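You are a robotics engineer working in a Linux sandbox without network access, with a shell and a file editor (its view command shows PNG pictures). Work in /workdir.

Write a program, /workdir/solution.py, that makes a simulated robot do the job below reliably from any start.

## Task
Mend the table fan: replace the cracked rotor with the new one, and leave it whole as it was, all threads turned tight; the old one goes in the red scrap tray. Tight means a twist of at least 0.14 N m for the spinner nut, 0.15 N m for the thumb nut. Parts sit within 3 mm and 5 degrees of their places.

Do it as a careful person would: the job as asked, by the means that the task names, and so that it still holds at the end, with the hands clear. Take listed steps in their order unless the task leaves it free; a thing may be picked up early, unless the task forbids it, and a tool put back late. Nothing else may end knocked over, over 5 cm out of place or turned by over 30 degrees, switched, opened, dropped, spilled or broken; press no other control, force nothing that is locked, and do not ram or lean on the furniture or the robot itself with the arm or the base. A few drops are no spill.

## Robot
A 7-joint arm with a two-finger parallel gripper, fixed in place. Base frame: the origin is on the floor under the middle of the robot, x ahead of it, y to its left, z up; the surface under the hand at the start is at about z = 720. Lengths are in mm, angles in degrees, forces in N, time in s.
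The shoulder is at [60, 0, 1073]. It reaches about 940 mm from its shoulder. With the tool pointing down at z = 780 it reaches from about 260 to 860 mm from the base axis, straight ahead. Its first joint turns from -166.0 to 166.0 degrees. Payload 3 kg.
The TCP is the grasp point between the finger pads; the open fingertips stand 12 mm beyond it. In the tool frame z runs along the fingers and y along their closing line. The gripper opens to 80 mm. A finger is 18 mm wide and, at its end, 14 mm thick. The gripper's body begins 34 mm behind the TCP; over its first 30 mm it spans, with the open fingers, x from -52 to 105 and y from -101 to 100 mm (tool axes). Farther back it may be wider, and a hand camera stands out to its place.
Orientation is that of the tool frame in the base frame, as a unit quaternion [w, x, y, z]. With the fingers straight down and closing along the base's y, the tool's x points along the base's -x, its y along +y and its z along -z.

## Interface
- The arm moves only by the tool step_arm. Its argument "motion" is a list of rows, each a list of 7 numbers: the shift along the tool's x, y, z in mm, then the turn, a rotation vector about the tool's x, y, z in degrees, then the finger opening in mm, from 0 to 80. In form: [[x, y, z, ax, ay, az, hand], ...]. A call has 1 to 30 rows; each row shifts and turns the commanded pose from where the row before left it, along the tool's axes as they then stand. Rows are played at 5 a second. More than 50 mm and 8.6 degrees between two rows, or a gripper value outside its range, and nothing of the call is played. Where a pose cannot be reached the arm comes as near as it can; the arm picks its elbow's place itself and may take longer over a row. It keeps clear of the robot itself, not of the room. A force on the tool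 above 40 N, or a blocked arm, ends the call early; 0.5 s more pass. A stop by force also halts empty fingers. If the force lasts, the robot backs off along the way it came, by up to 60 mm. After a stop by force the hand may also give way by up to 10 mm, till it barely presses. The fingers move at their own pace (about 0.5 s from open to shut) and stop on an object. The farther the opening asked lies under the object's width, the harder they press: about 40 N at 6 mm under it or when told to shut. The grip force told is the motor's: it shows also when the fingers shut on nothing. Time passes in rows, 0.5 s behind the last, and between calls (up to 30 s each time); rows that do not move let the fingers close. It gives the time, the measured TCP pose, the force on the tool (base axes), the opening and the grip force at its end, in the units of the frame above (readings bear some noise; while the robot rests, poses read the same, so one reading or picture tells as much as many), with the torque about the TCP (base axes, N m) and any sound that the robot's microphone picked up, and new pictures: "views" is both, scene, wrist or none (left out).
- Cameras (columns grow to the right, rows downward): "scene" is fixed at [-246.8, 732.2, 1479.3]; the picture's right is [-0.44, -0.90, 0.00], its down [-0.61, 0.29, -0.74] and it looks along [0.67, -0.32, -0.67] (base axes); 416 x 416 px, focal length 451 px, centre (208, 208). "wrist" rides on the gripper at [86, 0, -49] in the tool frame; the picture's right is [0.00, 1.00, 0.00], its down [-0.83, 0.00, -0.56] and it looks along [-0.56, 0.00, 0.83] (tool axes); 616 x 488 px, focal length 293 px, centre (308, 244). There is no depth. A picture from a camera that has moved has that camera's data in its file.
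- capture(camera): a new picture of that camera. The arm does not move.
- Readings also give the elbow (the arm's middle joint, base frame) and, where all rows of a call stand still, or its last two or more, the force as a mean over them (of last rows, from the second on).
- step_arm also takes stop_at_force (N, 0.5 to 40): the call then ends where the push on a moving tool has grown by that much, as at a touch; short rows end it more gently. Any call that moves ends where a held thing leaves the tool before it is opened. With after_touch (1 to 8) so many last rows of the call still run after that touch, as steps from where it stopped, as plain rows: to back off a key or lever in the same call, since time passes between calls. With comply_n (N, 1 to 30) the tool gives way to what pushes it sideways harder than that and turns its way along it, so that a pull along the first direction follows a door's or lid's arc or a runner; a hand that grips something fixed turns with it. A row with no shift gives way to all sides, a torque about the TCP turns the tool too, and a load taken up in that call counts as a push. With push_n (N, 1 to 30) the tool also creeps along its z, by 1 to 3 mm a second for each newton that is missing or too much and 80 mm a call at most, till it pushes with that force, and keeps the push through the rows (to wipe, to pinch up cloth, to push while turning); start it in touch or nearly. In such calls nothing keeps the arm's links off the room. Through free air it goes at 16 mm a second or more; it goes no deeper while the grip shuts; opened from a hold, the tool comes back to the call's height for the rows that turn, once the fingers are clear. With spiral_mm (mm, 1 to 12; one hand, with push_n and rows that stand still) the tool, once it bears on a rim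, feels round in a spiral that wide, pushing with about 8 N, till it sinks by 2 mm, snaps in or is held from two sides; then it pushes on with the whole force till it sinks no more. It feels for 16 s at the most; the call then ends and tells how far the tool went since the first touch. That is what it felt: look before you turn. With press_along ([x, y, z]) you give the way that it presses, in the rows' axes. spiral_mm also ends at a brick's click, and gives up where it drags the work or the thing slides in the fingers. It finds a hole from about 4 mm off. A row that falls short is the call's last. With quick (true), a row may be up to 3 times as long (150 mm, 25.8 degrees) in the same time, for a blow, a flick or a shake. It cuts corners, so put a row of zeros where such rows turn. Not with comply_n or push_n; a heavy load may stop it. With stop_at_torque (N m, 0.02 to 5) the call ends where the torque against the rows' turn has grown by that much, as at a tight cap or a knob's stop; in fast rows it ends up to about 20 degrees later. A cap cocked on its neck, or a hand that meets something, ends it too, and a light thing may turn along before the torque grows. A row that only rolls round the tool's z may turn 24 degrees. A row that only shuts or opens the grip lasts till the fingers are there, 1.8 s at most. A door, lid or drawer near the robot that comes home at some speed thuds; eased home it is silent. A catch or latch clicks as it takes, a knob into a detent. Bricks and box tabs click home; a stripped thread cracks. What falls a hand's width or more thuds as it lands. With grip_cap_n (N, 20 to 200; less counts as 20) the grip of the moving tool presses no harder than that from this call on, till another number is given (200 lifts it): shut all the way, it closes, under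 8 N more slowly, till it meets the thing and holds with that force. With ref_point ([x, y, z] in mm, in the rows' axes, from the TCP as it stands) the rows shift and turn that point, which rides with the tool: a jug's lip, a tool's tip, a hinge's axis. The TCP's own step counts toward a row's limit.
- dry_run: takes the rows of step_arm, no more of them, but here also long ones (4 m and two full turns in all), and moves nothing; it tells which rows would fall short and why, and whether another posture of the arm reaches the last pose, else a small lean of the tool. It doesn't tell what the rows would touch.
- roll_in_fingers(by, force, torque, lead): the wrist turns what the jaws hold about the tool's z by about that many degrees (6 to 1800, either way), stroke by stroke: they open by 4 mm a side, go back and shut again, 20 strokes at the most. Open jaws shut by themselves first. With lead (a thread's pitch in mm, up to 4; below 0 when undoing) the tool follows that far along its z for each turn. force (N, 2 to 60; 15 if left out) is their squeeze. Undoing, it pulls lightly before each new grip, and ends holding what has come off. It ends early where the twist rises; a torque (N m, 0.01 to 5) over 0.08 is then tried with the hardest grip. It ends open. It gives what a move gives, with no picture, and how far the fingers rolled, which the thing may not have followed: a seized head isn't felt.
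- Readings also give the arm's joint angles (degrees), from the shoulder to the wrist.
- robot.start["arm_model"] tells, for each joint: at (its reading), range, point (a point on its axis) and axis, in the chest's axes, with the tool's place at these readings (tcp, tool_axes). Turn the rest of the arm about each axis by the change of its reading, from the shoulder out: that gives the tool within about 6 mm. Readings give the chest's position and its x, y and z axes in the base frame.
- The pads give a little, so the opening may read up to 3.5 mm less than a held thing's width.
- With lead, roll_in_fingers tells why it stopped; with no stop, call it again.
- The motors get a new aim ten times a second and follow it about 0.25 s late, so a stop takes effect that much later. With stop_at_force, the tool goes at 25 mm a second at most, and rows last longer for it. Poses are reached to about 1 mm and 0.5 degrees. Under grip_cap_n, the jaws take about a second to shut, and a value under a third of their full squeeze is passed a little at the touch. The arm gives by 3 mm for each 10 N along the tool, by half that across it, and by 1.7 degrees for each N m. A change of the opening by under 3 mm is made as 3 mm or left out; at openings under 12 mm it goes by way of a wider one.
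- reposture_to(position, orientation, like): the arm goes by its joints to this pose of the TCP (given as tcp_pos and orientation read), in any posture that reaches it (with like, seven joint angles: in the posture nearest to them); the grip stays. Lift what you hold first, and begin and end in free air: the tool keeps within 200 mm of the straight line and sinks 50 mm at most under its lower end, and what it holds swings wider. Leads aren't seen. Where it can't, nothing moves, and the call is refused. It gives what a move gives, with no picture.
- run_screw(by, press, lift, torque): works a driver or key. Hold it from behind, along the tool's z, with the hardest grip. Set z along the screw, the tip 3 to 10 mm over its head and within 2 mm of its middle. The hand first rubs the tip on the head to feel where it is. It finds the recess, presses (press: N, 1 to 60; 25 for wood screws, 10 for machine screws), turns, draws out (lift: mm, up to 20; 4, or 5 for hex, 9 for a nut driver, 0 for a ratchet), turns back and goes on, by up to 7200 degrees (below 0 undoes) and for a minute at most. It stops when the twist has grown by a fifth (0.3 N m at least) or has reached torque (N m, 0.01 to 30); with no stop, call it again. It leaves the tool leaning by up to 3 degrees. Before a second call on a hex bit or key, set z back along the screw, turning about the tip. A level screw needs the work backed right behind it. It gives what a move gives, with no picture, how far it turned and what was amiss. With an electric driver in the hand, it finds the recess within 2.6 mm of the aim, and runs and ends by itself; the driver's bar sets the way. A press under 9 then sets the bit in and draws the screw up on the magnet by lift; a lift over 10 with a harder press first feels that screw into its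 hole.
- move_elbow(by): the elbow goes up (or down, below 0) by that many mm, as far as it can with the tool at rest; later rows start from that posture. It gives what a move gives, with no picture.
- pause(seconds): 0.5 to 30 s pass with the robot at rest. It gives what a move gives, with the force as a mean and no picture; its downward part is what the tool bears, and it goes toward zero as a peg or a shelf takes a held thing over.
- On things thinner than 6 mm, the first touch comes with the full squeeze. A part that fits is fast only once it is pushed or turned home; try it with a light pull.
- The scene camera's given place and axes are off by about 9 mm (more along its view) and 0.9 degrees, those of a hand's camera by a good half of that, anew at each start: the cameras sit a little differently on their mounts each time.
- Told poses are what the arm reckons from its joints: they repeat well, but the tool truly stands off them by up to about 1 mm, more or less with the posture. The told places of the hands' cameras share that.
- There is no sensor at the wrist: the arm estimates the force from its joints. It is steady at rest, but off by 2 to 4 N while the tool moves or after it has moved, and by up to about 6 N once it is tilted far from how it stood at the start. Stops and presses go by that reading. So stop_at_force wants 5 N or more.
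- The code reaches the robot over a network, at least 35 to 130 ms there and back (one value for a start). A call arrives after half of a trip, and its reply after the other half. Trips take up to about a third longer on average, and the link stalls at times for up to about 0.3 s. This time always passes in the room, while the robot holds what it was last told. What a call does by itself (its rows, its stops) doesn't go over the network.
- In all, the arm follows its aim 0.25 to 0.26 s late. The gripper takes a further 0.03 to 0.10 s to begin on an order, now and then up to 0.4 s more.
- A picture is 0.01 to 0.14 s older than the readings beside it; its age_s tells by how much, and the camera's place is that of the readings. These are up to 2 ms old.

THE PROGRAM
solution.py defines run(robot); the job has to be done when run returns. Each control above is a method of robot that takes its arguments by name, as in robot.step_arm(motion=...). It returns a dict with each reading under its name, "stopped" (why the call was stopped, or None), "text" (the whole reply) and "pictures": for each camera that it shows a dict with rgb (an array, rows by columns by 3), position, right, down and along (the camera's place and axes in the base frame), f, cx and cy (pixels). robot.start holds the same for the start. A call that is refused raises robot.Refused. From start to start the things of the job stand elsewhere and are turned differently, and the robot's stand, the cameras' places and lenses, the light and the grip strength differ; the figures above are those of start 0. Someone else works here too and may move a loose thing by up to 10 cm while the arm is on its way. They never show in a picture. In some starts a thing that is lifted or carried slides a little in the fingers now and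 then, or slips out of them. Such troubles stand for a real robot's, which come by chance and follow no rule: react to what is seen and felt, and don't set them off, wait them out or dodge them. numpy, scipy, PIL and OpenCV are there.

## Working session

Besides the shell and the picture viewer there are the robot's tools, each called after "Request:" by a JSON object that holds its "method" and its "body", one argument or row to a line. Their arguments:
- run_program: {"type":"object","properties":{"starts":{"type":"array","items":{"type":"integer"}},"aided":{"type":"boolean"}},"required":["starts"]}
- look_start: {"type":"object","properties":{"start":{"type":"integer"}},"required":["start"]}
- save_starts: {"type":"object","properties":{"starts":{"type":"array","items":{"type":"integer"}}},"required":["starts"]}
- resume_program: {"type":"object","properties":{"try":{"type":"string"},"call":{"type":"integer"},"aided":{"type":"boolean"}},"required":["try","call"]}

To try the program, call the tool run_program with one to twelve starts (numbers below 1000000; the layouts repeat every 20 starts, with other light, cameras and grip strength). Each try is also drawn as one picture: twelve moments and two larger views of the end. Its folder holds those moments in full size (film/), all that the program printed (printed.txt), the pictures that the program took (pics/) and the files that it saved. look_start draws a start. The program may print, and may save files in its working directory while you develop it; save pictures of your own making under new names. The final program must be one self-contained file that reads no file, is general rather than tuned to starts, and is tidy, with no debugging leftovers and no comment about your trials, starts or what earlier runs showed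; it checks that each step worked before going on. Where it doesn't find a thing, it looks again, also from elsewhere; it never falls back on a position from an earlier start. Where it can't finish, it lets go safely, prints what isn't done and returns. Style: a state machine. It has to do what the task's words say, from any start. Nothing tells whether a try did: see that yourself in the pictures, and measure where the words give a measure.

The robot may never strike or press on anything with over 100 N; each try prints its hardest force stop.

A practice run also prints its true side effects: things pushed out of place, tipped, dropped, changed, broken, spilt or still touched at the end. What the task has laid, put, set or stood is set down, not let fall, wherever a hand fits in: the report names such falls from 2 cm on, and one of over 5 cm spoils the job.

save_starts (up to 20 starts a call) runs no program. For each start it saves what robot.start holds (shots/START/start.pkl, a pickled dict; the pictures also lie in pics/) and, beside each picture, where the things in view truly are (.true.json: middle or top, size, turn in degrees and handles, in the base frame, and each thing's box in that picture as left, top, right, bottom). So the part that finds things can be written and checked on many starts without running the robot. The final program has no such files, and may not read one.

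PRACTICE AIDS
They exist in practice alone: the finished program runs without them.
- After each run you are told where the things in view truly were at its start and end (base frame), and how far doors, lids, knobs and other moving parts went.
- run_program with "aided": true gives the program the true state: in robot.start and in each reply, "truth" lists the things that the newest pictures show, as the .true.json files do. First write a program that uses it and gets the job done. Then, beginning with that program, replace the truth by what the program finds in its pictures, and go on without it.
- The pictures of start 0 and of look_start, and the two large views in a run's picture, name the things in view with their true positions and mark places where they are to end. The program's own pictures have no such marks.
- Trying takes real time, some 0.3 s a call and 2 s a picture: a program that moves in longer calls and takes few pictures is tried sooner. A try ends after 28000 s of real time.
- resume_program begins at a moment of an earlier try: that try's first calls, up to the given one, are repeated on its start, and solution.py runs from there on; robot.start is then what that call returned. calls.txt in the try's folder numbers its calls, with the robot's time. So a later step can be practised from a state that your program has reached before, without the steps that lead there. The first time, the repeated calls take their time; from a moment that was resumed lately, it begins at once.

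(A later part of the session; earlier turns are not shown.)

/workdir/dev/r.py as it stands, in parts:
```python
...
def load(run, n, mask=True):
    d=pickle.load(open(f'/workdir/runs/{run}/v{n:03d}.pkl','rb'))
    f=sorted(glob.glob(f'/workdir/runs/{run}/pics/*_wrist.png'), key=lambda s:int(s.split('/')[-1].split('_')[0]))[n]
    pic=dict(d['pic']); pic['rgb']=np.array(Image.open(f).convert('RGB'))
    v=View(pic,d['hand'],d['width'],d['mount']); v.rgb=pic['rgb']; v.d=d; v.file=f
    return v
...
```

View /workdir/tmp/m.png

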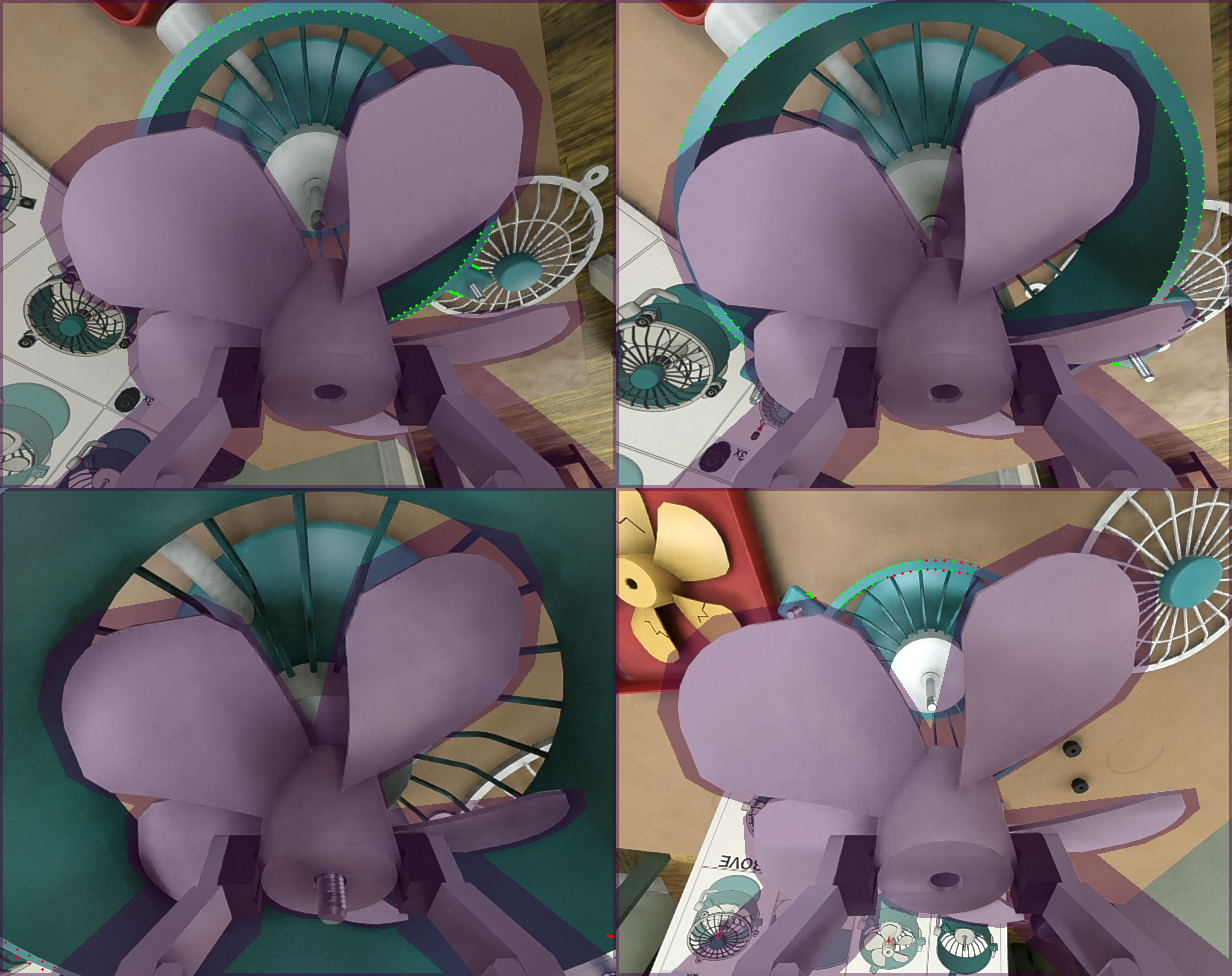

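```bash
cd /workdir && awk '/^SET_DOWN #290/,/^BACK_OFF #299/' runs/009_start16/log.txt | cut -c1-190; echo; awk '/^SET_DOWN #291/,/^PICK_UP #329/' runs/009_start9/log.txt | grep -v "fit look" | cut -c1-190; grep -n "find red" runs/009_start*/log.txt | cut -c1-160 | head -50
```

```text
SET_DOWN #290 rt2889 cracked rotor HAND > TRAY
  #291 606s 2r [ 559.3  444.6 1012.7    0.2    0.3   86.7] F [-1.7 -0.8 -1.3] Tz-0.11 w43.6 ff30.6 T(559 444 b974 y-40 t0) 
  #292 608s 9r [ 716.8  271.2 1012.3    0.0   -0.2   22.7] F [0.1 1.9 0.9] Tz-0.03 w43.6 ff31.0 T(716 271 b974 y-104 t0) 
  #293 609s LOOK90 [ 716.6  271.1 1013.2    0.0   -0.2   22.1] F [-0.5  1.2  0.4] Tz0.01 w43.6 ff30.7 T(716 271 b974 y-105 t0) 
      fit look  [ -1.2   0.3 -38.2  -0.3   0.1 -44.7] 0.91
      fit look  [ -1.2   0.3 -38.2  -0.3   0.1 -44.7] 0.91
      find red []
  #294 611s 3r [ 715.3  271.7 1131.9    0.2    0.0   22.8] F [ 1.5 -1.0  1.5] Tz0.05 w43.6 ff30.4 T(714 272 b1093 y-104 t0) 
  #295 611s LOOK91 [ 715.3  271.8 1132.2    0.2    0.0   22.7] F [ 1.4 -0.5  1.2] Tz0.01 w43.6 ff30.9 T(714 272 b1094 y-104 t0) 
      fit look  [ -1.0   0.5 -38.1  -0.3   0.1 -44.8] 0.91
      fit look  [ -1.0   0.5 -38.1  -0.3   0.1 -44.8] 0.91
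      find red []
!! set_down: Trouble a thing is not seen anywhere near its place
BACK_OFF #295 rt2930 cracked rotor HAND > TRAY
CHOOSE #295 rt2930 cracked rotor HAND > TRAY
SET_DOWN #295 rt2930 cracked rotor HAND > TRAY
  #296 613s 3r [ 716.3  271.7 1012.1   -0.3   -0.2   22.7] F [ 1.7 -1.1  0.3] Tz0.03 w43.6 ff31.3 T(716 272 b973 y-104 t1) 
  #297 614s LOOK92 [ 716.0  271.8 1012.1   -0.2   -0.0   22.8] F [ 1.8 -0.8 -0.7] Tz0.07 w43.6 ff31.1 T(715 272 b973 y-104 t1) 
      fit look  [ -1.4   0.1 -38.1  -0.3   0.2 -44.8] 0.89
      fit look  [ -1.4   0.1 -38.1  -0.3   0.2 -44.8] 0.89
      find red []
  #298 616s 3r [ 716.0  271.7 1132.0   -0.4    0.2   22.3] F [1.0 0.1 0.5] Tz0.2 w43.6 ff31.1 T(715 271 b1093 y-105 t1) 
  #299 616s LOOK93 [ 716.2  271.6 1132.4   -0.4    0.0   22.3] F [ 0.3 -0.3  0.3] Tz0.05 w43.6 ff30.8 T(715 271 b1093 y-105 t1) 
      fit look  [ -1.2   0.3 -38.2  -0.3   0.1 -44.8] 0.91
      fit look  [ -1.2   0.3 -38.2  -0.3   0.1 -44.8] 0.91
      find red []
!! set_down: Trouble a thing is not seen anywhere near its place
BACK_OFF #299 rt2959 cracked rotor HAND > TRAY

SET_DOWN #291 rt2914 cracked rotor HAND > TRAY
  #292 613s 2r [ 416.0  369.0 1012.8   -0.1    0.1   91.0] F [ 0.4  0.6 -0.7] Tz0.01 w43.0 ff41.3 T(416 370 b974 y-41 t0) 
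  #293 616s 10r [ 717.6  226.3 1012.8    0.2    0.2   19.2] F [-0.5  0.5 -0.7] Tz0.04 w43.0 ff41.1 T(719 226 b974 y-113 t0) 
  #294 617s LOOK91 [ 717.6  226.2 1012.8    0.2    0.2   19.2] F [-0.4  0.6 -0.6] Tz0.05 w43.0 ff41.2 T(719 226 b974 y-113 t0) 
      find red [(array([733.3, 241.9, 719.8,  -0.0,  -0.0,  63.4]), 0.86)]
  #295 619s 2r [733.0 240.5 953.0   0.3   0.1  19.7] F [ 1.2  1.7 -1.0] Tz0.07 w43.0 ff40.5 T(735 241 b914 y-112 t0) 
  #296 620s 4r [733.7 241.4 817.6  -0.0   0.1  19.7] F [ 0.0 -0.3  0.0] Tz0.12 w43.0 ff41.4 T(735 242 b779 y-112 t0) 
  #297 621s LOOK92 [733.3 241.4 817.3  -0.0   0.2  19.7] F [-0.1 -0.3 -0.8] Tz0.04 w43.0 ff40.9 T(735 242 b779 y-112 t0) 
      fit set_down tray [733.5 242.4 719.5  -0.0  -0.0  63.4] 0.46
!! set_down: Trouble the tray has moved
BACK_OFF #297 rt2968 cracked rotor HAND > TRAY
  #298 623s 5rf [733.6 241.7 842.5  -0.0   0.2  19.7] F [-0.1 -0.8 -1.3] Tz-0.02 w43.0 ff41.1 T(735 242 b804 y-112 t0) 
  #299 624s 3r [733.7 240.7 951.8  -0.1   0.3  19.6] F [ 0.2  0.1 -1.8] Tz0.03 w43.0 ff40.8 T(735 241 b913 y-112 t0) 
CHOOSE #299 rt2983 cracked rotor HAND > TRAY
SET_DOWN #299 rt2983 cracked rotor HAND > TRAY
  #300 625s 2r [ 733.4  241.7 1012.6   -0.0    0.2   19.7] F [ 0.2  0.7 -0.4] Tz-0.01 w43.0 ff41.2 T(735 242 b974 y-112 t0) 
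  #301 626s 1r [ 704.7  231.7 1012.7    0.0    0.0   19.7] F [-0.7 -0.2 -0.3] Tz-0.03 w43.0 ff41.5 T(706 232 b974 y-112 t0) 
  #302 626s LOOK93 [ 704.9  231.7 1012.5    0.0    0.0   19.7] F [-0.8 -0.1 -0.4] Tz-0.03 w43.0 ff41.5 T(706 232 b974 y-112 t0) 
      find red [(array([722.2, 247.7, 719.8,  -0.0,   0.0,  63.4]), 0.82)]
  #303 628s 2r [722.4 247.7 953.7  -0.0   0.1  20.5] F [-0.2 -0.1 -0.3] Tz-0.04 w43.0 ff41.0 T(724 248 b915 y-112 t0) 
  #304 630s 4r [721.5 247.0 816.2  -0.0   0.2  20.5] F [-0.8 -0.7 -0.8] Tz0.03 w43.0 ff41.2 T(723 247 b778 y-112 t0) 
  #305 630s LOOK94 [721.8 247.3 816.8  -0.0   0.1  20.5] F [-0.5 -0.9 -0.6] Tz0.04 w43.0 ff40.7 T(723 247 b778 y-112 t0) 
      fit set_down tray [722.4 248.1 719.7  -0.0   0.0  63.5] 0.41
!! set_down: Trouble the tray has moved
BACK_OFF #305 rt3020 cracked rotor HAND > TRAY
  #306 632s 5rf [721.7 247.5 842.5  -0.0   0.1  20.5] F [-0.2  0.4 -1.4] Tz-0.04 w43.0 ff41.7 T(723 248 b804 y-112 t0) 
  #307 633s 3r [721.4 246.7 951.7  -0.0   0.2  20.5] F [ 0.4  1.0 -1.3] Tz-0.1 w43.0 ff41.1 T(723 247 b913 y-112 t0) 
CHOOSE #307 rt3035 cracked rotor HAND > TRAY
SET_DOWN #307 rt3035 cracked rotor HAND > TRAY
  #308 634s 2r [ 721.4  246.5 1013.0   -0.0    0.2   20.5] F [ 0.0  0.3 -1.7] Tz0.05 w43.0 ff41.2 T(723 247 b974 y-112 t0) 
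  #309 635s 1r [ 694.8  236.8 1012.5   -0.0    0.1   20.5] F [-1.0 -0.5 -0.4] Tz-0.07 w43.0 ff41.0 T(696 237 b974 y-112 t0) 
  #310 636s LOOK95 [ 695.2  237.0 1012.9   -0.0    0.1   20.5] F [-1.4 -0.4 -0.6] Tz-0.01 w43.0 ff41.1 T(697 237 b975 y-112 t0) 
      find red [(array([711.0, 253.3, 719.8,  -0.0,   0.0,  63.4]), 0.73)]
  #311 637s 2r [710.1 253.3 952.9   0.3   0.1  21.3] F [-0.3 -0.1 -0.9] Tz0.02 w43.0 ff41.1 T(712 253 b914 y-111 t0) 
  #312 638s 4r [711.0 253.0 818.2   0.2   0.2  21.3] F [-0.6 -0.6  0.6] Tz-0.15 w43.0 ff40.5 T(712 253 b779 y-111 t0) 
  #313 639s LOOK96 [710.7 252.7 817.7   0.2   0.3  21.3] F [-0.4 -0.6  0.4] Tz-0.16 w43.0 ff40.6 T(712 253 b779 y-111 t0) 
      fit set_down tray [711.2 253.6 719.7  -0.0   0.0  63.4] 0.42
!! set_down: Trouble the tray has moved
BACK_OFF #313 rt3070 cracked rotor HAND > TRAY
  #314 641s 5rf [710.4 252.9 843.3   0.2   0.3  21.3] F [-0.1  0.1 -1.5] Tz-0.04 w43.0 ff41.3 T(712 253 b804 y-111 t0) 
  #315 642s 3r [710.8 252.9 951.9   0.2   0.4  21.3] F [ 0.8  1.4 -0.5] Tz-0.03 w43.0 ff41.3 T(712 253 b913 y-111 t0) 
CHOOSE #315 rt3085 cracked rotor HAND > TRAY
SET_DOWN #315 rt3085 cracked rotor HAND > TRAY
  #316 643s 2r [ 710.9  253.1 1012.1    0.2    0.3   21.3] F [-0.3  1.0 -1.3] Tz0.0 w42.8 ff39.7 T(712 253 b973 y-114 t0) 
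  #317 644s 1r [ 682.7  242.3 1013.3   -0.2   -0.0   21.3] F [-0.1  1.8 -0.2] Tz0.06 w42.8 ff39.5 T(684 242 b974 y-114 t0) 
  #318 645s LOOK97 [ 682.7  242.4 1012.9   -0.2    0.1   21.3] F [-0.2  1.8 -0.3] Tz0.06 w42.8 ff39.8 T(684 243 b974 y-114 t0) 
      find red []
  #319 646s 3r [ 682.7  241.9 1132.5    0.2    0.2   21.2] F [ 0.1  0.6 -1.9] Tz0.07 w42.8 ff39.6 T(684 242 b1093 y-114 t0) 
  #320 647s LOOK98 [ 682.8  242.1 1132.5    0.3    0.2   21.2] F [-0.3  0.6 -1.2] Tz0.03 w42.8 ff40.4 T(684 242 b1093 y-114 t0) 
      find red [(array([746.0, 235.3, 719.7,   0.0,   0.0,  63.4]), 1.0)]
  #321 649s 5r [746.7 234.4 953.5  -0.1   0.1  19.0] F [-0.2  0.1 -1.2] Tz-0.01 w42.8 ff39.3 T(748 235 b915 y-116 t0) 
  #322 651s 4r [746.2 235.2 817.7   0.2   0.4  18.5] F [ 0.5 -0.7 -0.4] Tz0.04 w42.8 ff39.6 T(748 235 b779 y-117 t0) 
  #323 652s LOOK99 [745.9 235.7 817.4  -0.1   0.3  18.6] F [ 0.4 -0.8 -0.7] Tz0.02 w42.8 ff39.5 T(747 236 b779 y-117 t0) 
      fit set_down tray [747.6 235.3 719.3   0.0   0.0  63.4] 0.96
  #324 654s 10rf [746.0 235.7 769.3   0.1   0.2  19.2] F [-0.2 -0.4  0.1] Tz-0.02 w42.8 ff39.4 T(747 236 b731 y-116 t0) 
  #325 656s 6rf [745.4 235.3 762.4  -0.0   0.1  18.8] F [ 0.2 -0.4  0.5] Tz0.09 w42.8 ff40.4 T(747 235 b724 y-117 t0) STOP stopped in row 6: the force on the tool changed by as much as was a
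  #326 657s LOOK100 [745.4 235.3 762.4  -0.0   0.1  18.8] F [ 0.2 -0.4  0.3] Tz0.07 w42.8 ff40.0 T(747 235 b724 y-117 t0) 
  #327 658s 1r [745.4 235.3 762.4  -0.0   0.1  18.8] F [ 0.3 -0.3  0.3] Tz0.08 w55.8 ff0.1 T(747 235 b724 y-117 t0) 
  #328 659s 2r [744.9 235.4 813.7  -0.0   0.1  18.8] F [-1.0  0.0  0.9] Tz-0.02 w55.8 ff0.1 T(747 235 b724 y-117 t0) 
  #329 660s LOOK101 [745.3 235.5 813.9  -0.0   0.1  18.8] F [-1.1  0.1  1.0] Tz-0.02 w55.8 ff0.0 T(747 235 b724 y-117 t0) 
      fit follow  [745.6 235.5 723.7   0.0   0.0 -34.1] 0.99
CHOOSE #329 rt3178 cracked rotor TRAY > TRAY
PICK_UP #329 rt3178 new rotor TABLE > FAN
runs/009_start1/log.txt:30:      find red []
runs/009_start1/log.txt:31:      find red [(array([593.2, 159.0, 719.7,  -0.0,   0.1,  50.1]), 0.94), (array([603.4, 150.3, 719.9,  -0.1,   0.0,  49.9]), 0.9)]
runs/009_start1/log.txt:32:      find red [(array([592.5, 159.0, 719.9,  -0.0,   0.0,  50.1]), 1.0)]
runs/009_start1/log.txt:693:      find red []
runs/009_start1/log.txt:698:      find red [(array([593.1, 159.9, 720.2,   0.0,  -0.0,  50.1]), 1.0)]
runs/009_start13/log.txt:30:      find red []
runs/009_start13/log.txt:31:      find red [(array([573.5, 155.9, 719.7,   0.0,   0.0,  44.8]), 1.0)]
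runs/009_start13/log.txt:32:      find red [(array([574.3, 156.9, 719.4,  -0.0,   0.1,  44.6]), 0.9)]
runs/009_start13/log.txt:662:      find red [(array([574.6, 157.4, 719.8,   0.0,  -0.0,  44.7]), 1.0)]
runs/009_start16/log.txt:30:      find red []
runs/009_start16/log.txt:31:      find red [(array([827.7, 319.2, 720.0,   0.0,   0.1,  52.5]), 0.87)]
runs/009_start16/log.txt:32:      find red [(array([828.6, 318.3, 719.9,  -0.1,   0.1,  52.3]), 0.88)]
runs/009_start16/log.txt:603:      find red []
runs/009_start16/log.txt:608:      find red []
runs/009_start16/log.txt:617:      find red []
runs/009_start16/log.txt:622:      find red []
runs/009_start16/log.txt:631:      find red []
runs/009_start16/log.txt:636:      find red []
runs/009_start16/log.txt:645:      find red []
runs/009_start16/log.txt:650:      find red []
runs/009_start16/log.txt:659:      find red []
runs/009_start16/log.txt:664:      find red []
runs/009_start16/log.txt:673:      find red []
runs/009_start16/log.txt:678:      find red []
runs/009_start16/log.txt:687:      find red []
runs/009_start16/log.txt:692:      find red []
runs/009_start16/log.txt:701:      find red []
runs/009_start16/log.txt:706:      find red []
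runs/009_start16/log.txt:715:      find red []
runs/009_start16/log.txt:720:      find red []
runs/009_start2/log.txt:33:      find red []
runs/009_start2/log.txt:34:      find red []
runs/009_start2/log.txt:35:      find red [(array([724.9, 245.3, 720.3,  -0.0,   0.1,  36.6]), 0.86)]
runs/009_start2/log.txt:679:      find red [(array([725.8, 246.4, 720.6,  -0.0,   0.0,  36.6]), 1.0)]
runs/009_start7/log.txt:30:      find red []
runs/009_start7/log.txt:31:      find red [(array([494.3, 198.9, 720.2,   0.0,   0.0,  61.7]), 1.0)]
runs/009_start7/log.txt:32:      find red [(array([495.1, 199.4, 719.8,  -0.0,   0.0,  61.7]), 1.0)]
runs/009_start7/log.txt:594:      find red []
runs/009_start7/log.txt:599:      find red [(array([495.1, 199.4, 720.2,  -0.0,   0.0,  61.6]), 1.0)]
runs/009_start9/log.txt:33:      find red []
runs/009_start9/log.txt:34:      find red [(array([745.8, 234.9, 719.5,  -0.0,   0.1,  63.6]), 0.88)]
runs/009_start9/log.txt:35:      find red [(array([745.0, 234.3, 719.5,  -0.0,   0.1,  63.6]), 0.88)]
runs/009_start9/log.txt:605:      find red [(array([733.3, 241.9, 719.8,  -0.0,  -0.0,  63.4]), 0.86)]
runs/009_start9/log.txt:623:      find red [(array([722.2, 247.7, 719.8,  -0.0,   0.0,  63.4]), 0.82)]
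runs/009_start9/log.txt:641:      find red [(array([711.0, 253.3, 719.8,  -0.0,   0.0,  63.4]), 0.73)]
runs/009_start9/log.txt:659:      find red []
runs/009_start9/log.txt:664:      find red [(array([746.0, 235.3, 719.7,   0.0,   0.0,  63.4]), 1.0)]
```

```bash
cd /workdir && awk '/^SCREW_ON #379/,/^BACK_OFF #471/' runs/009_start2/log.txt | grep -v "fit \|LOOK" | cut -c1-175 | sed 's/STOP stopped in/S/; s/the torque against.*/TQ/' | head -100; python3 -c "
import pickle
d=pickle.load(open('runs/009_start2/v140.pkl','rb'))
for t in d['truth']:
    if 'nut' in t['name'] or 'fan' in t['name']: print(t)"
```

```text
SCREW_ON #379 rt3703 spinner nut HAND > FAN
  #380 785s 22rt [526.0 470.6 870.5   0.3  -0.2 210.5] F [-0.2 -0.6 -0.1] Tz0.07 w38.4 ff0.1 T(524 471 b853 y76 t0) 
    = rise_on_thread 6.62
  #382 787s 1rf [525.0 470.8 869.5   0.3  -0.2 210.3] F [-0.1  0.1 -0.3] Tz0.05 w38.4 ff0.2 T(524 471 b853 y76 t0) 
  #383 793s 22rt [524.8 471.1 868.0   0.2   0.1 210.7] F [ 0.6 -0.9 -0.3] Tz0.09 w38.8 ff0.0 T(524 471 b852 y-161 t0) 
    = rise_on_thread 5.79
  #385 794s 1rf [524.9 470.6 869.5   0.0   0.4 210.4] F [ 0.1 -1.1 -0.8] Tz0.11 w38.8 ff0.0 T(524 471 b852 y-161 t0) 
  #386 800s 22rt [525.5 470.5 868.0  -0.2   0.2 210.6] F [ 0.7 -0.4  0.3] Tz0.08 w39.0 ff0.0 T(524 471 b851 y-33 t0) 
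    = rise_on_thread 4.97
  #388 808s 22rt [525.6 470.2 867.2  -0.1   0.2 210.6] F [ 1.6 -0.6  0.2] Tz-0.03 w38.8 ff0.0 T(524 471 b851 y91 t0) 
    = rise_on_thread 4.13
  #390 816s 22rt [525.6 470.3 866.2  -0.3   0.4 210.9] F [ 0.8 -0.3 -0.3] Tz-0.07 w39.2 ff0.1 T(524 471 b850 y-145 t0) 
    = rise_on_thread 3.40
  #392 818s 1rf [524.7 470.2 866.3   0.2   0.1 210.2] F [ 0.9 -1.0 -1.9] Tz-0.01 w39.2 ff0.1 T(524 471 b850 y-145 t0) 
  #393 818s 1rf [525.4 471.5 866.5   0.3  -0.0 210.7] F [-0.8 -1.6  0.7] Tz0.01 w39.2 ff0.2 T(524 471 b850 y-145 t0) 
  #394 825s 22rt [525.6 471.0 866.0  -0.1  -0.4 211.2] F [1.2 0.3 0.5] Tz0.03 w38.6 ff0.0 T(524 471 b849 y-24 t0) 
    = rise_on_thread 2.53
  #396 832s 22rt [525.5 471.3 865.1   0.1  -0.4 211.0] F [ 1.1 -0.2 -0.2] Tz0.05 w39.2 ff0.0 T(524 471 b848 y99 t0) 
    = rise_on_thread 1.72
  #398 839s 22rt [525.0 471.1 863.5   0.1  -0.1 211.2] F [ 0.4 -0.3 -0.9] Tz0.0 w38.4 ff0.0 T(524 471 b847 y-138 t0) 
    = rise_on_thread 1.06
  #400 841s 1rf [525.0 470.8 863.8  -0.3   0.1 210.1] F [ 0.8 -0.3 -1.8] Tz0.05 w38.4 ff0.0 T(524 471 b847 y-138 t0) 
  #401 847s 22rt [524.9 470.2 862.8  -0.5  -0.5 210.9] F [0.4 0.6 0.8] Tz0.03 w39.2 ff0.1 T(524 471 b846 y-19 t0) 
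    = rise_on_thread 0.28
TIGHTEN #402 rt4036 spinner nut THREAD > FAN
  #403 852s 13rf [524.4 471.9 864.5   0.3   0.1 112.3] F [-0.4  0.9  1.0] Tz0.04 w39.2 ff0.1 T(524 471 b846 y-19 t0) 
  #404 852s 1rf [525.5 470.3 864.5  -0.3   0.0 112.6] F [ 0.1 -0.1 -0.3] Tz0.02 w39.2 ff0.1 T(524 471 b846 y-19 t0) 
  #405 853s 1r [525.1 469.9 864.6  -0.3   0.0 112.6] F [-2.0 -1.6  0.4] Tz0.04 w30.8 ff41.5 T(524 471 b846 y-19 t0) 
  #406 856s 11rt [524.3 469.4 865.1  -0.2   0.2  84.2] F [-1.9  1.4 -0.1] Tz-0.09 w30.8 ff40.9 T(524 471 b846 y-45 t0) S row 9: the torque grew by the amount ask
  #407 858s 1r [524.4 469.3 865.0  -0.2   0.2  84.2] F [-0.2  0.5 -0.6] Tz0.06 w38.8 ff0.0 T(524 471 b846 y-45 t0) 
  #408 858s 1rf [524.8 471.9 862.8  -0.2   0.1  90.6] F [0.0 0.1 1.1] Tz0.0 w38.8 ff0.1 T(524 471 b846 y-45 t0) 
  #409 859s 1rf [525.4 470.5 862.7   0.3   0.2  90.2] F [ 0.5  0.5 -0.4] Tz-0.02 w38.8 ff0.1 T(524 471 b846 y-45 t0) 
    = wrench -0.15
    = rise_on_thread -0.01
  #411 862s 3rf [525.5 470.1 864.5  -0.2   0.1 112.8] F [-0.1  0.7  1.7] Tz-0.03 w38.8 ff0.0 T(524 471 b846 y-45 t0) 
  #412 862s 1rf [525.3 470.3 865.7  -0.2   0.1 112.2] F [0.3 0.4 0.5] Tz0.0 w38.8 ff0.1 T(524 471 b846 y-45 t0) 
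  #413 864s 1r [524.7 470.5 865.3   0.2   0.1 112.2] F [1.6 1.5 0.8] Tz0.01 w30.8 ff40.7 T(524 471 b846 y-45 t0) 
  #414 865s 11rt [524.6 470.6 865.1  -0.1  -0.1 108.7] F [ 0.8 -0.7 -0.5] Tz-0.08 w30.4 ff41.4 T(524 471 b846 y-44 t0) S row 3: the torque grew by the amount ask
  #415 866s 1r [524.7 470.6 865.1  -0.1  -0.1 109.1] F [ 0.3  1.7 -0.6] Tz0.1 w38.4 ff0.0 T(524 471 b846 y-44 t0) 
  #416 867s 3rf [524.9 470.8 863.5  -0.0   0.2  90.2] F [-0.3 -0.7  0.7] Tz0.07 w38.4 ff0.0 T(524 471 b846 y-44 t0) 
    = wrench -0.18
    = rise_on_thread 0.00
  #418 869s 3rf [524.6 469.9 865.2  -0.2  -0.0 112.3] F [ 0.1 -1.1  0.7] Tz-0.1 w38.4 ff0.1 T(524 471 b846 y-44 t0) 
  #419 870s 1r [524.7 469.9 865.2  -0.2  -0.0 112.3] F [ 0.6 -0.8  0.5] Tz-0.08 w30.8 ff41.2 T(524 471 b846 y-44 t0) 
  #420 872s 11rt [524.6 469.9 865.0   0.0   0.0 108.6] F [-0.5  1.1 -0.8] Tz-0.14 w30.4 ff40.7 T(524 471 b846 y-44 t0) S row 3: the torque grew by the amount ask
  #421 873s 1r [524.6 469.9 865.1  -0.2  -0.0 109.1] F [-0.5 -0.3  0.0] Tz0.0 w38.4 ff0.0 T(524 471 b846 y-44 t0) 
  #422 874s 3rf [525.4 470.3 862.9   0.1   0.1  90.2] F [-0.2  0.1  0.9] Tz0.07 w38.4 ff0.1 T(524 471 b846 y-44 t0) 
  #423 875s 1rf [524.0 470.4 863.2   0.1   0.1  90.4] F [0.2 0.2 1.5] Tz0.06 w38.4 ff0.1 T(524 471 b846 y-44 t0) 
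    = wrench -0.14
    = rise_on_thread 0.09
  #425 877s 3rf [524.3 470.5 864.9  -0.1  -0.1 112.6] F [-0.4  0.3 -0.6] Tz0.02 w38.4 ff0.1 T(524 471 b846 y-44 t0) 
  #426 878s 1r [524.5 470.5 865.2  -0.2  -0.0 112.4] F [-3.2  0.4  0.7] Tz0.05 w30.8 ff40.8 T(524 471 b846 y-44 t0) 
  #427 880s 11rt [524.5 470.1 865.0   0.0   0.0 103.5] F [-0.3  0.7  0.3] Tz-0.09 w30.4 ff41.0 T(524 471 b846 y-46 t0) S row 3: the torque grew by the amount ask
  #428 881s 1r [524.5 470.1 864.9   0.0  -0.2 103.6] F [ 0.7  0.4 -0.6] Tz0.11 w39.2 ff0.1 T(524 471 b846 y-46 t0) 
  #429 882s 2rf [524.7 470.3 863.2   0.0   0.0  90.5] F [-0.5 -0.1  0.2] Tz0.08 w39.2 ff0.0 T(524 471 b846 y-46 t0) 
    = wrench -0.20
    = rise_on_thread -0.00
  #431 884s 3rf [525.4 469.5 864.6  -0.3   0.4 112.2] F [ 0.1 -0.5  1.0] Tz0.24 w39.2 ff0.0 T(524 471 b846 y-46 t0) 
  #432 885s 1rf [524.3 471.7 865.3  -0.2  -0.0 112.1] F [ 0.4 -1.3 -1.4] Tz0.13 w39.2 ff0.1 T(524 471 b846 y-46 t0) 
  #433 886s 1r [524.2 471.6 864.9  -0.2  -0.0 112.1] F [-0.7 -1.9 -0.8] Tz0.18 w30.8 ff40.8 T(524 471 b846 y-46 t0) 
  #434 888s 11rt [524.3 472.2 865.0   0.0  -0.2  97.9] F [-0.1 -1.4  0.8] Tz-0.16 w30.0 ff41.2 T(524 471 b846 y-46 t0) S row 5: the torque grew by the amount ask
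  #435 889s 1r [523.9 472.2 865.1   0.0  -0.2  98.1] F [-0.7 -0.5  0.0] Tz-0.05 w39.2 ff0.0 T(524 471 b846 y-46 t0) 
  #436 890s 1rf [525.3 470.8 863.3   0.0  -0.2  90.2] F [-0.4 -0.3 -0.2] Tz0.05 w39.2 ff0.0 T(524 471 b846 y-46 t0) 
  #437 891s 1rf [524.3 469.4 862.5   0.0  -0.2  90.3] F [0.9 0.3 0.6] Tz0.14 w39.2 ff0.1 T(524 471 b846 y-46 t0) 
    = wrench -0.11
    = rise_on_thread 0.04
  #439 893s 3rf [525.1 470.9 865.1  -0.2   0.1 112.6] F [ 0.9  0.5 -0.1] Tz0.03 w39.2 ff0.0 T(524 471 b846 y-46 t0) 
  #440 894s 1r [524.7 470.7 865.2  -0.2   0.1 112.4] F [-1.7 -1.2  0.3] Tz0.02 w30.8 ff41.0 T(524 471 b846 y-46 t0) 
  #441 895s 11rt [524.7 470.6 864.9  -0.0   0.2 109.8] F [-1.4  0.1 -0.2] Tz-0.13 w30.4 ff41.3 T(524 471 b846 y-43 t0) S row 3: the torque grew by the amount ask
  #442 896s 1r [524.8 470.6 864.9  -0.2   0.1 109.8] F [0.2 0.3 0.3] Tz0.05 w38.4 ff0.0 T(524 471 b846 y-44 t0) 
  #443 898s 3rf [524.8 470.3 864.1   0.1   0.1  90.4] F [ 0.2 -1.2  1.1] Tz0.0 w38.4 ff0.2 T(524 471 b846 y-44 t0) 
  #444 898s 1rf [525.3 470.2 862.9   0.1   0.1  90.4] F [ 0.4 -1.2  0.6] Tz0.03 w38.4 ff0.0 T(524 471 b846 y-44 t0) 
    = wrench -0.18
    = rise_on_thread 0.01
  #446 901s 3rf [524.4 470.7 864.7  -0.1   0.1 112.4] F [-0.7 -0.1 -0.9] Tz0.02 w38.4 ff0.0 T(524 471 b846 y-44 t0) 
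  #447 902s 1rf [525.5 470.8 865.6  -0.0   0.2 112.2] F [-0.8  1.0 -0.3] Tz0.0 w38.4 ff0.1 T(524 471 b846 y-44 t0) 
  #448 903s 1r [524.6 470.4 865.2  -0.1  -0.2 112.2] F [-3.3 -1.0 -0.5] Tz-0.03 w30.8 ff40.8 T(524 471 b846 y-44 t0) 
  #449 904s 11rt [524.7 470.1 865.1  -0.1   0.1 107.7] F [-0.8 -2.1 -0.6] Tz-0.21 w30.4 ff40.9 T(524 471 b846 y-45 t0) S row 3: the torque grew by the amount ask
  #450 905s 1r [524.8 470.1 865.1  -0.1  -0.1 108.0] F [-1.4  1.2 -0.8] Tz0.1 w38.4 ff0.2 T(524 471 b846 y-45 t0) 
  #451 906s 3rf [525.1 470.5 863.0  -0.0   0.2  90.3] F [ 0.6 -0.8  0.7] Tz0.04 w38.4 ff0.1 T(524 471 b846 y-45 t0) 
    = wrench -0.31
    = rise_on_thread 0.02
  #453 908s 3rf [525.1 470.5 865.6  -0.2  -0.0 112.4] F [-0.5 -1.0 -0.7] Tz0.03 w38.4 ff0.1 T(524 471 b846 y-45 t0) 
  #454 910s 1r [524.7 470.4 865.3  -0.3   0.0 112.4] F [-2.7 -1.2 -0.3] Tz0.03 w30.8 ff41.0 T(524 471 b846 y-45 t0) 
  #455 910s 11rt [524.8 470.1 865.1  -0.3   0.0 109.6] F [-0.3  0.2  0.4] Tz-0.08 w30.4 ff40.7 T(524 471 b846 y-44 t0) S row 3: the torque grew by the amount ask
  #456 912s 1r [524.8 470.1 865.1  -0.3   0.0 109.7] F [-0.2 -0.2  0.3] Tz0.11 w38.4 ff0.1 T(524 471 b846 y-44 t0) 
  #457 913s 3rf [524.5 470.9 863.5  -0.1   0.1  90.4] F [0.8 0.8 0.6] Tz0.11 w38.4 ff0.1 T(524 471 b846 y-44 t0) 
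  #458 914s 1rf [525.2 470.7 862.2  -0.1   0.1  90.6] F [-0.2  0.2 -0.5] Tz0.1 w38.4 ff0.0 T(524 471 b846 y-44 t0) 
    = wrench -0.19
    = rise_on_thread 0.03
  #460 916s 3rf [524.8 470.5 864.9   0.4  -0.3 112.2] F [ 0.2  0.1 -1.1] Tz0.09 w38.4 ff0.1 T(524 471 b846 y-44 t0) 
  #461 917s 1r [524.7 470.4 865.3   0.3  -0.2 112.2] F [-2.2 -0.5 -0.3] Tz0.08 w30.8 ff41.0 T(524 471 b846 y-44 t0) 
  #462 918s 11rt [524.7 470.2 865.3   0.3  -0.0 106.5] F [ 0.6 -0.8 -0.6] Tz-0.15 w30.4 ff41.3 T(524 471 b846 y-45 t0) S row 3: the torque grew by the amount ask
  #463 919s 1r [524.7 470.2 865.3   0.1  -0.1 106.8] F [-0.2  0.8 -0.9] Tz0.09 w39.4 ff0.0 T(524 471 b846 y-45 t0) 
  #464 920s 3rf [524.9 470.5 863.1   0.2  -0.1  90.3] F [-0.2 -0.2  0.5] Tz-0.02 w39.4 ff0.1 T(524 471 b846 y-45 t0) 
    = wrench -0.24
    = rise_on_thread 0.02
  #466 923s 3rf [524.9 470.5 864.7  -0.2  -0.1 112.2] F [-0.3 -0.5  0.5] Tz-0.02 w39.4 ff0.1 T(524 471 b846 y-45 t0) 
  #467 924s 1r [524.6 470.2 865.0  -0.2  -0.1 112.2] F [-1.2 -0.5  0.5] Tz0.05 w30.8 ff41.0 T(524 471 b846 y-45 t0) 
  #468 925s 11rt [524.4 470.5 865.1  -0.1  -0.1 108.4] F [ 0.0  2.0 -0.5] Tz-0.15 w30.4 ff41.1 T(524 471 b846 y-44 t0) S row 3: the torque grew by the amount ask
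{'name': 'spinner nut', 'centre': [524.0, 471.0, 856.0], 'size': [32.0, 32.0, 19.0], 'yaw': -44.0, 'tilt': 0, 'foot_top_z': [846.0, 865.0]}
{'name': 'thumb nut', 'centre': [330.0, 591.0, 728.0], 'size': [23.0, 23.0, 16.0], 'yaw': 38.0, 'tilt': 0, 'foot_top_z': [720.0, 736.0]}
{'name': 'thumb nut', 'centre': [280.0, 540.0, 728.0], 'size': [23.0, 23.0, 16.0], 'yaw': 126.0, 'tilt': 0, 'foot_top_z': [720.0, 736.0]}
{'name': 'thumb nut', 'centre': [395.0, 676.0, 728.0], 'size': [23.0, 23.0, 16.0], 'yaw': 141.0, 'tilt': 0, 'foot_top_z': [720.0, 736.0]}
{'name': 'fan scrap', 'top': [725.0, 246.0, 724.0], 'size': [214.0, 214.0], 'yaw': -53.0}
{'name': 'teal table fan', 'centre': [531.0, 481.0, 794.0], 'size': [238.0, 226.0, 148.0], 'yaw': -35.0, 'tilt': 0, 'foot_top_z': [720.0, 868.0]}
```

```bash
cd /workdir && grep -n -B7 -A4 "STOP.*40 N\|STOP.*above" runs/009_start9/log.txt | cut -c1-200 | head -70; grep -h -o "STOP.*" runs/009_start*/log.txt | sed 's/row [0-9]*/row N/' | cut -c1-60 | sort | uniq -c
```

```text
886-      fit rise_on_thread spinner [0.1 0.0 0.0 0.0 0.0 0.0] 0.91
887-      fit rise_on_thread spinner [ 0.1 -0.0  0.1  0.0  0.0  0.0] 0.91
888-      fit rise_on_thread spinner [-0.1 -0.0  0.6  0.0  0.0  0.0] 0.45
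889-    = rise_on_thread 0.04
890-  #427 823s 3rf [415.7 369.6 864.5   0.2   0.3 113.0] F [ 0.3 -0.6 -0.5] Tz0.07 w38.8 ff0.0 T(416 370 b846 y-82 t0) 
891-  #428 824s 1r [416.2 369.5 864.6   0.2   0.3 112.8] F [ 1.5  0.2 -0.3] Tz0.03 w30.8 ff41.1 T(416 370 b846 y-82 t0) 
892-  #429 825s 11rt [416.2 369.7 864.4  -0.1   0.1 109.3] F [-1.8  1.8  0.0] Tz-0.15 w30.8 ff40.4 T(416 370 b846 y-82 t0) STOP stopped in row 3: the torque grew by the amount asked; the commanded pos
893:  #430 826s 1r [415.2 369.3 864.5  -0.3   0.0 109.4] F [-0.7  0.4 -0.2] Tz0.1 w35.8 ff0.1 T(416 370 b846 y-82 t0) STOP stopped in row 1: the force on the tool passed its limit at 40 N (the readi
894-  #431 827s 3rf [416.0 369.9 862.2  -0.2   0.2  90.8] F [-0.5  0.1 -0.1] Tz0.14 w38.8 ff0.0 T(416 370 b846 y-82 t0) 
895-    = wrench -0.25
896-  #432 827s LOOK133 [415.8 369.9 862.0  -0.2   0.2  91.0] F [-0.5  0.2  0.2] Tz0.14 w38.8 ff0.0 T(416 370 b846 y-82 t0) 
897-      fit follow_fan housing [415.7 369.5 854.3  -0.1   0.0  52.2] 0.91
--
937-      fit rise_on_thread spinner [0.1 0.1 0.0 0.0 0.0 0.0] 0.97
938-      fit rise_on_thread spinner [-0.1  0.1  1.3  0.0  0.0  0.0] 0.34
939-    = rise_on_thread 0.01
940-  #453 849s 3rf [415.6 369.6 863.8  -0.3   0.0 113.1] F [0.3 0.2 0.4] Tz-0.02 w38.8 ff0.1 T(416 370 b846 y-83 t0) 
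941-  #454 850s 1rf [416.0 369.3 864.9  -0.2   0.1 112.8] F [0.5 0.2 0.4] Tz-0.02 w38.8 ff0.0 T(416 370 b846 y-83 t0) 
942-  #455 850s 1r [416.4 369.5 864.9  -0.3   0.0 112.8] F [2.2 1.0 0.5] Tz0.0 w30.8 ff41.1 T(416 370 b846 y-83 t0) 
943-  #456 851s 11rt [416.4 369.5 864.5  -0.3   0.0 109.8] F [ 0.1  0.9 -0.1] Tz-0.09 w30.5 ff40.8 T(416 370 b846 y-81 t0) STOP stopped in row 3: the torque grew by the amount asked; the commanded pos
944:  #457 852s 1r [414.9 369.1 864.8  -0.2   0.1 110.0] F [-0.5 -0.3  0.0] Tz0.06 w35.5 ff0.0 T(416 370 b846 y-81 t0) STOP stopped in row 1: the force on the tool passed its limit at 40 N (the readi
945-  #458 853s 3rf [416.2 369.5 861.9  -0.2   0.2  91.1] F [0.3 0.8 0.0] Tz0.01 w38.5 ff0.2 T(416 370 b846 y-81 t0) 
946-    = wrench -0.15
947-  #459 854s LOOK137 [416.5 369.5 862.2  -0.2   0.2  91.3] F [0.3 0.8 0.0] Tz0.0 w38.5 ff0.2 T(416 370 b846 y-81 t0) 
948-      fit follow_fan housing [415.7 369.5 854.4  -0.1  -0.0  52.3] 0.91
--
1154-      fit rise_on_thread spinner [ 0.1  0.0 -0.0  0.0  0.0  0.0] 0.95
1155-      fit rise_on_thread spinner [ 0.1  0.0 -0.0  0.0  0.0  0.0] 0.93
1156-      fit rise_on_thread spinner [-0.1  0.0  5.4  0.0  0.0  0.0] 0.33
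1157-    = rise_on_thread -0.02
1158-  #561 974s 3rf [415.2 369.4 864.2  -0.0   0.2 113.1] F [-0.3  0.2 -0.7] Tz-0.06 w39.0 ff0.1 T(415 370 b846 y-85 t0) 
1159-  #562 974s 1r [415.5 369.6 864.1   0.0   0.0 113.0] F [ 1.4  1.6 -0.2] Tz-0.04 w31.0 ff41.5 T(415 370 b846 y-85 t0) 
1160-  #563 975s 11rt [415.5 369.6 864.4   0.0   0.0 111.9] F [1.1 0.1 0.1] Tz-0.19 w30.8 ff41.1 T(415 370 b846 y-83 t0) STOP stopped in row 2: the torque grew by the amount asked; the commanded pose 
1161:  #564 976s 1r [414.3 369.1 864.5  -0.1   0.1 111.8] F [ 0.9 -1.1 -0.4] Tz-0.04 w35.8 ff0.0 T(415 370 b846 y-83 t0) STOP stopped in row 1: the force on the tool passed its limit at 40 N (the read
1162-  #565 977s 3rf [415.0 369.4 862.9  -0.0   0.2  91.0] F [-0.8 -0.1  0.5] Tz-0.06 w38.8 ff0.1 T(415 370 b846 y-83 t0) 
1163-  #566 978s 1rf [414.6 369.4 861.5  -0.0   0.2  91.1] F [-0.8 -0.7  0.9] Tz0.01 w38.8 ff0.1 T(415 370 b846 y-83 t0) 
1164-    = wrench -0.15
1165-  #567 979s LOOK156 [414.6 369.4 861.6  -0.0   0.2  91.1] F [-0.9 -0.7  0.9] Tz0.02 w38.8 ff0.2 T(415 370 b846 y-83 t0) 
--
1807-      fit rise_on_thread spinner [ 0.1  0.0 -0.0  0.0  0.0  0.0] 0.98
1808-      fit rise_on_thread spinner [-0.1  0.0  4.6  0.0  0.0  0.0] 0.28
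1809-    = rise_on_thread -0.05
1810-  #897 1341s 3rf [413.5 368.4 863.6   0.2  -0.3 113.5] F [0.2 0.3 1.1] Tz-0.01 w39.0 ff0.1 T(415 369 b846 y-85 t0) 
1811-  #898 1342s 1rf [414.7 368.8 864.2  -0.2  -0.1 113.0] F [1.1 0.1 1.0] Tz-0.04 w39.0 ff0.0 T(415 369 b846 y-85 t0) 
1812-  #899 1343s 1r [414.4 368.9 864.6  -0.2  -0.1 113.0] F [-0.2  0.7  2.5] Tz-0.06 w30.8 ff41.6 T(415 369 b846 y-85 t0) 
1813-  #900 1344s 11rt [414.4 368.9 864.4  -0.2  -0.1 110.4] F [0.5 0.8 1.6] Tz-0.19 w30.8 ff41.3 T(415 369 b846 y-85 t0) STOP stopped in row 3: the torque grew by the amount asked; the commanded pose
1814:  #901 1345s 1r [414.3 368.9 864.3  -0.1  -0.2 110.4] F [1.0 0.5 1.8] Tz-0.03 w38.8 ff0.1 T(415 369 b846 y-85 t0) STOP stopped in row 1: the force on the tool passed its limit at 40 N (the readi
1815-  #902 1346s 3rf [414.0 368.7 862.1  -0.2   0.2  91.0] F [ 0.4 -1.5  1.1] Tz-0.14 w39.0 ff0.1 T(415 369 b846 y-85 t0) 
1816-    = wrench -0.16
1817-  #903 1347s LOOK210 [414.0 368.7 862.2  -0.2   0.1  91.1] F [ 0.4 -1.6  1.2] Tz-0.14 w39.0 ff0.1 T(415 369 b846 y-85 t0) 
1818-      fit follow_fan housing [414.0 368.7 854.4  -0.1   0.0  49.9] 0.91
     53 STOP stopped in row N: the force on the tool changed by as m
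      4 STOP stopped in row N: the force on the tool passed its limi
    296 STOP stopped in row N: the torque grew by the amount asked; 
```

```bash
cd /workdir && cat runs/009_start9/printed.txt | tail -12 | cut -c1-400; grep -n "40 N" runs/009_start9/calls.txt | head; sed -n 428,432p runs/009_start9/calls.txt; grep -h "follow_fan housing" runs/009_start9/log.txt | awk 'NR%12==0' | cut -c1-100 | tail -22
```

```text
#707 tighten: the spinner nut does not come tight
#787 tighten: the spinner nut does not come tight
#862 tighten: the spinner nut does not come tight
#945 tighten: the spinner nut does not come tight
#1023 tighten: the spinner nut does not come tight
#1106 tighten: the spinner nut does not come tight
Stopped, because the spinner nut does not come tight. Not done:
- the spinner nut is still to go to the fan
- the grille is still to go to the fan
- the thumb nut is still to go to the fan
- the thumb nut is still to go to the fan
- the thumb nut is still to go to the fan
428 823.7 s step_arm
429 824.7 s step_arm
430 825.5 s step_arm
431 826.6 s step_arm
432 827.4 s step_arm
      fit follow_fan housing [415.5 370.1 854.4  -0.1   0.1  52.3] 0.94
      fit follow_fan housing [416.1 370.3 854.3  -0.0   0.0  52.3] 0.92
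      fit follow_fan housing [415.7 369.6 854.3  -0.1  -0.0  52.2] 0.90
      fit follow_fan housing [415.8 369.6 854.5  -0.1   0.0  52.4] 0.90
      fit follow_fan housing [414.8 369.5 854.2  -0.1   0.0  51.6] 0.89
      fit follow_fan housing [414.6 369.4 854.3  -0.1  -0.0  50.7] 0.90
      fit follow_fan housing [414.7 369.2 854.4  -0.1   0.0  50.6] 0.91
      fit follow_fan housing [414.2 368.9 854.1  -0.1  -0.0  50.2] 0.91
      fit follow_fan housing [413.7 368.6 854.5  -0.1  -0.0  49.8] 0.91
      fit follow_fan housing [414.2 369.1 854.3  -0.0   0.0  49.8] 0.92
      fit follow_fan housing [414.7 369.4 854.4  -0.0   0.0  49.9] 0.94
```

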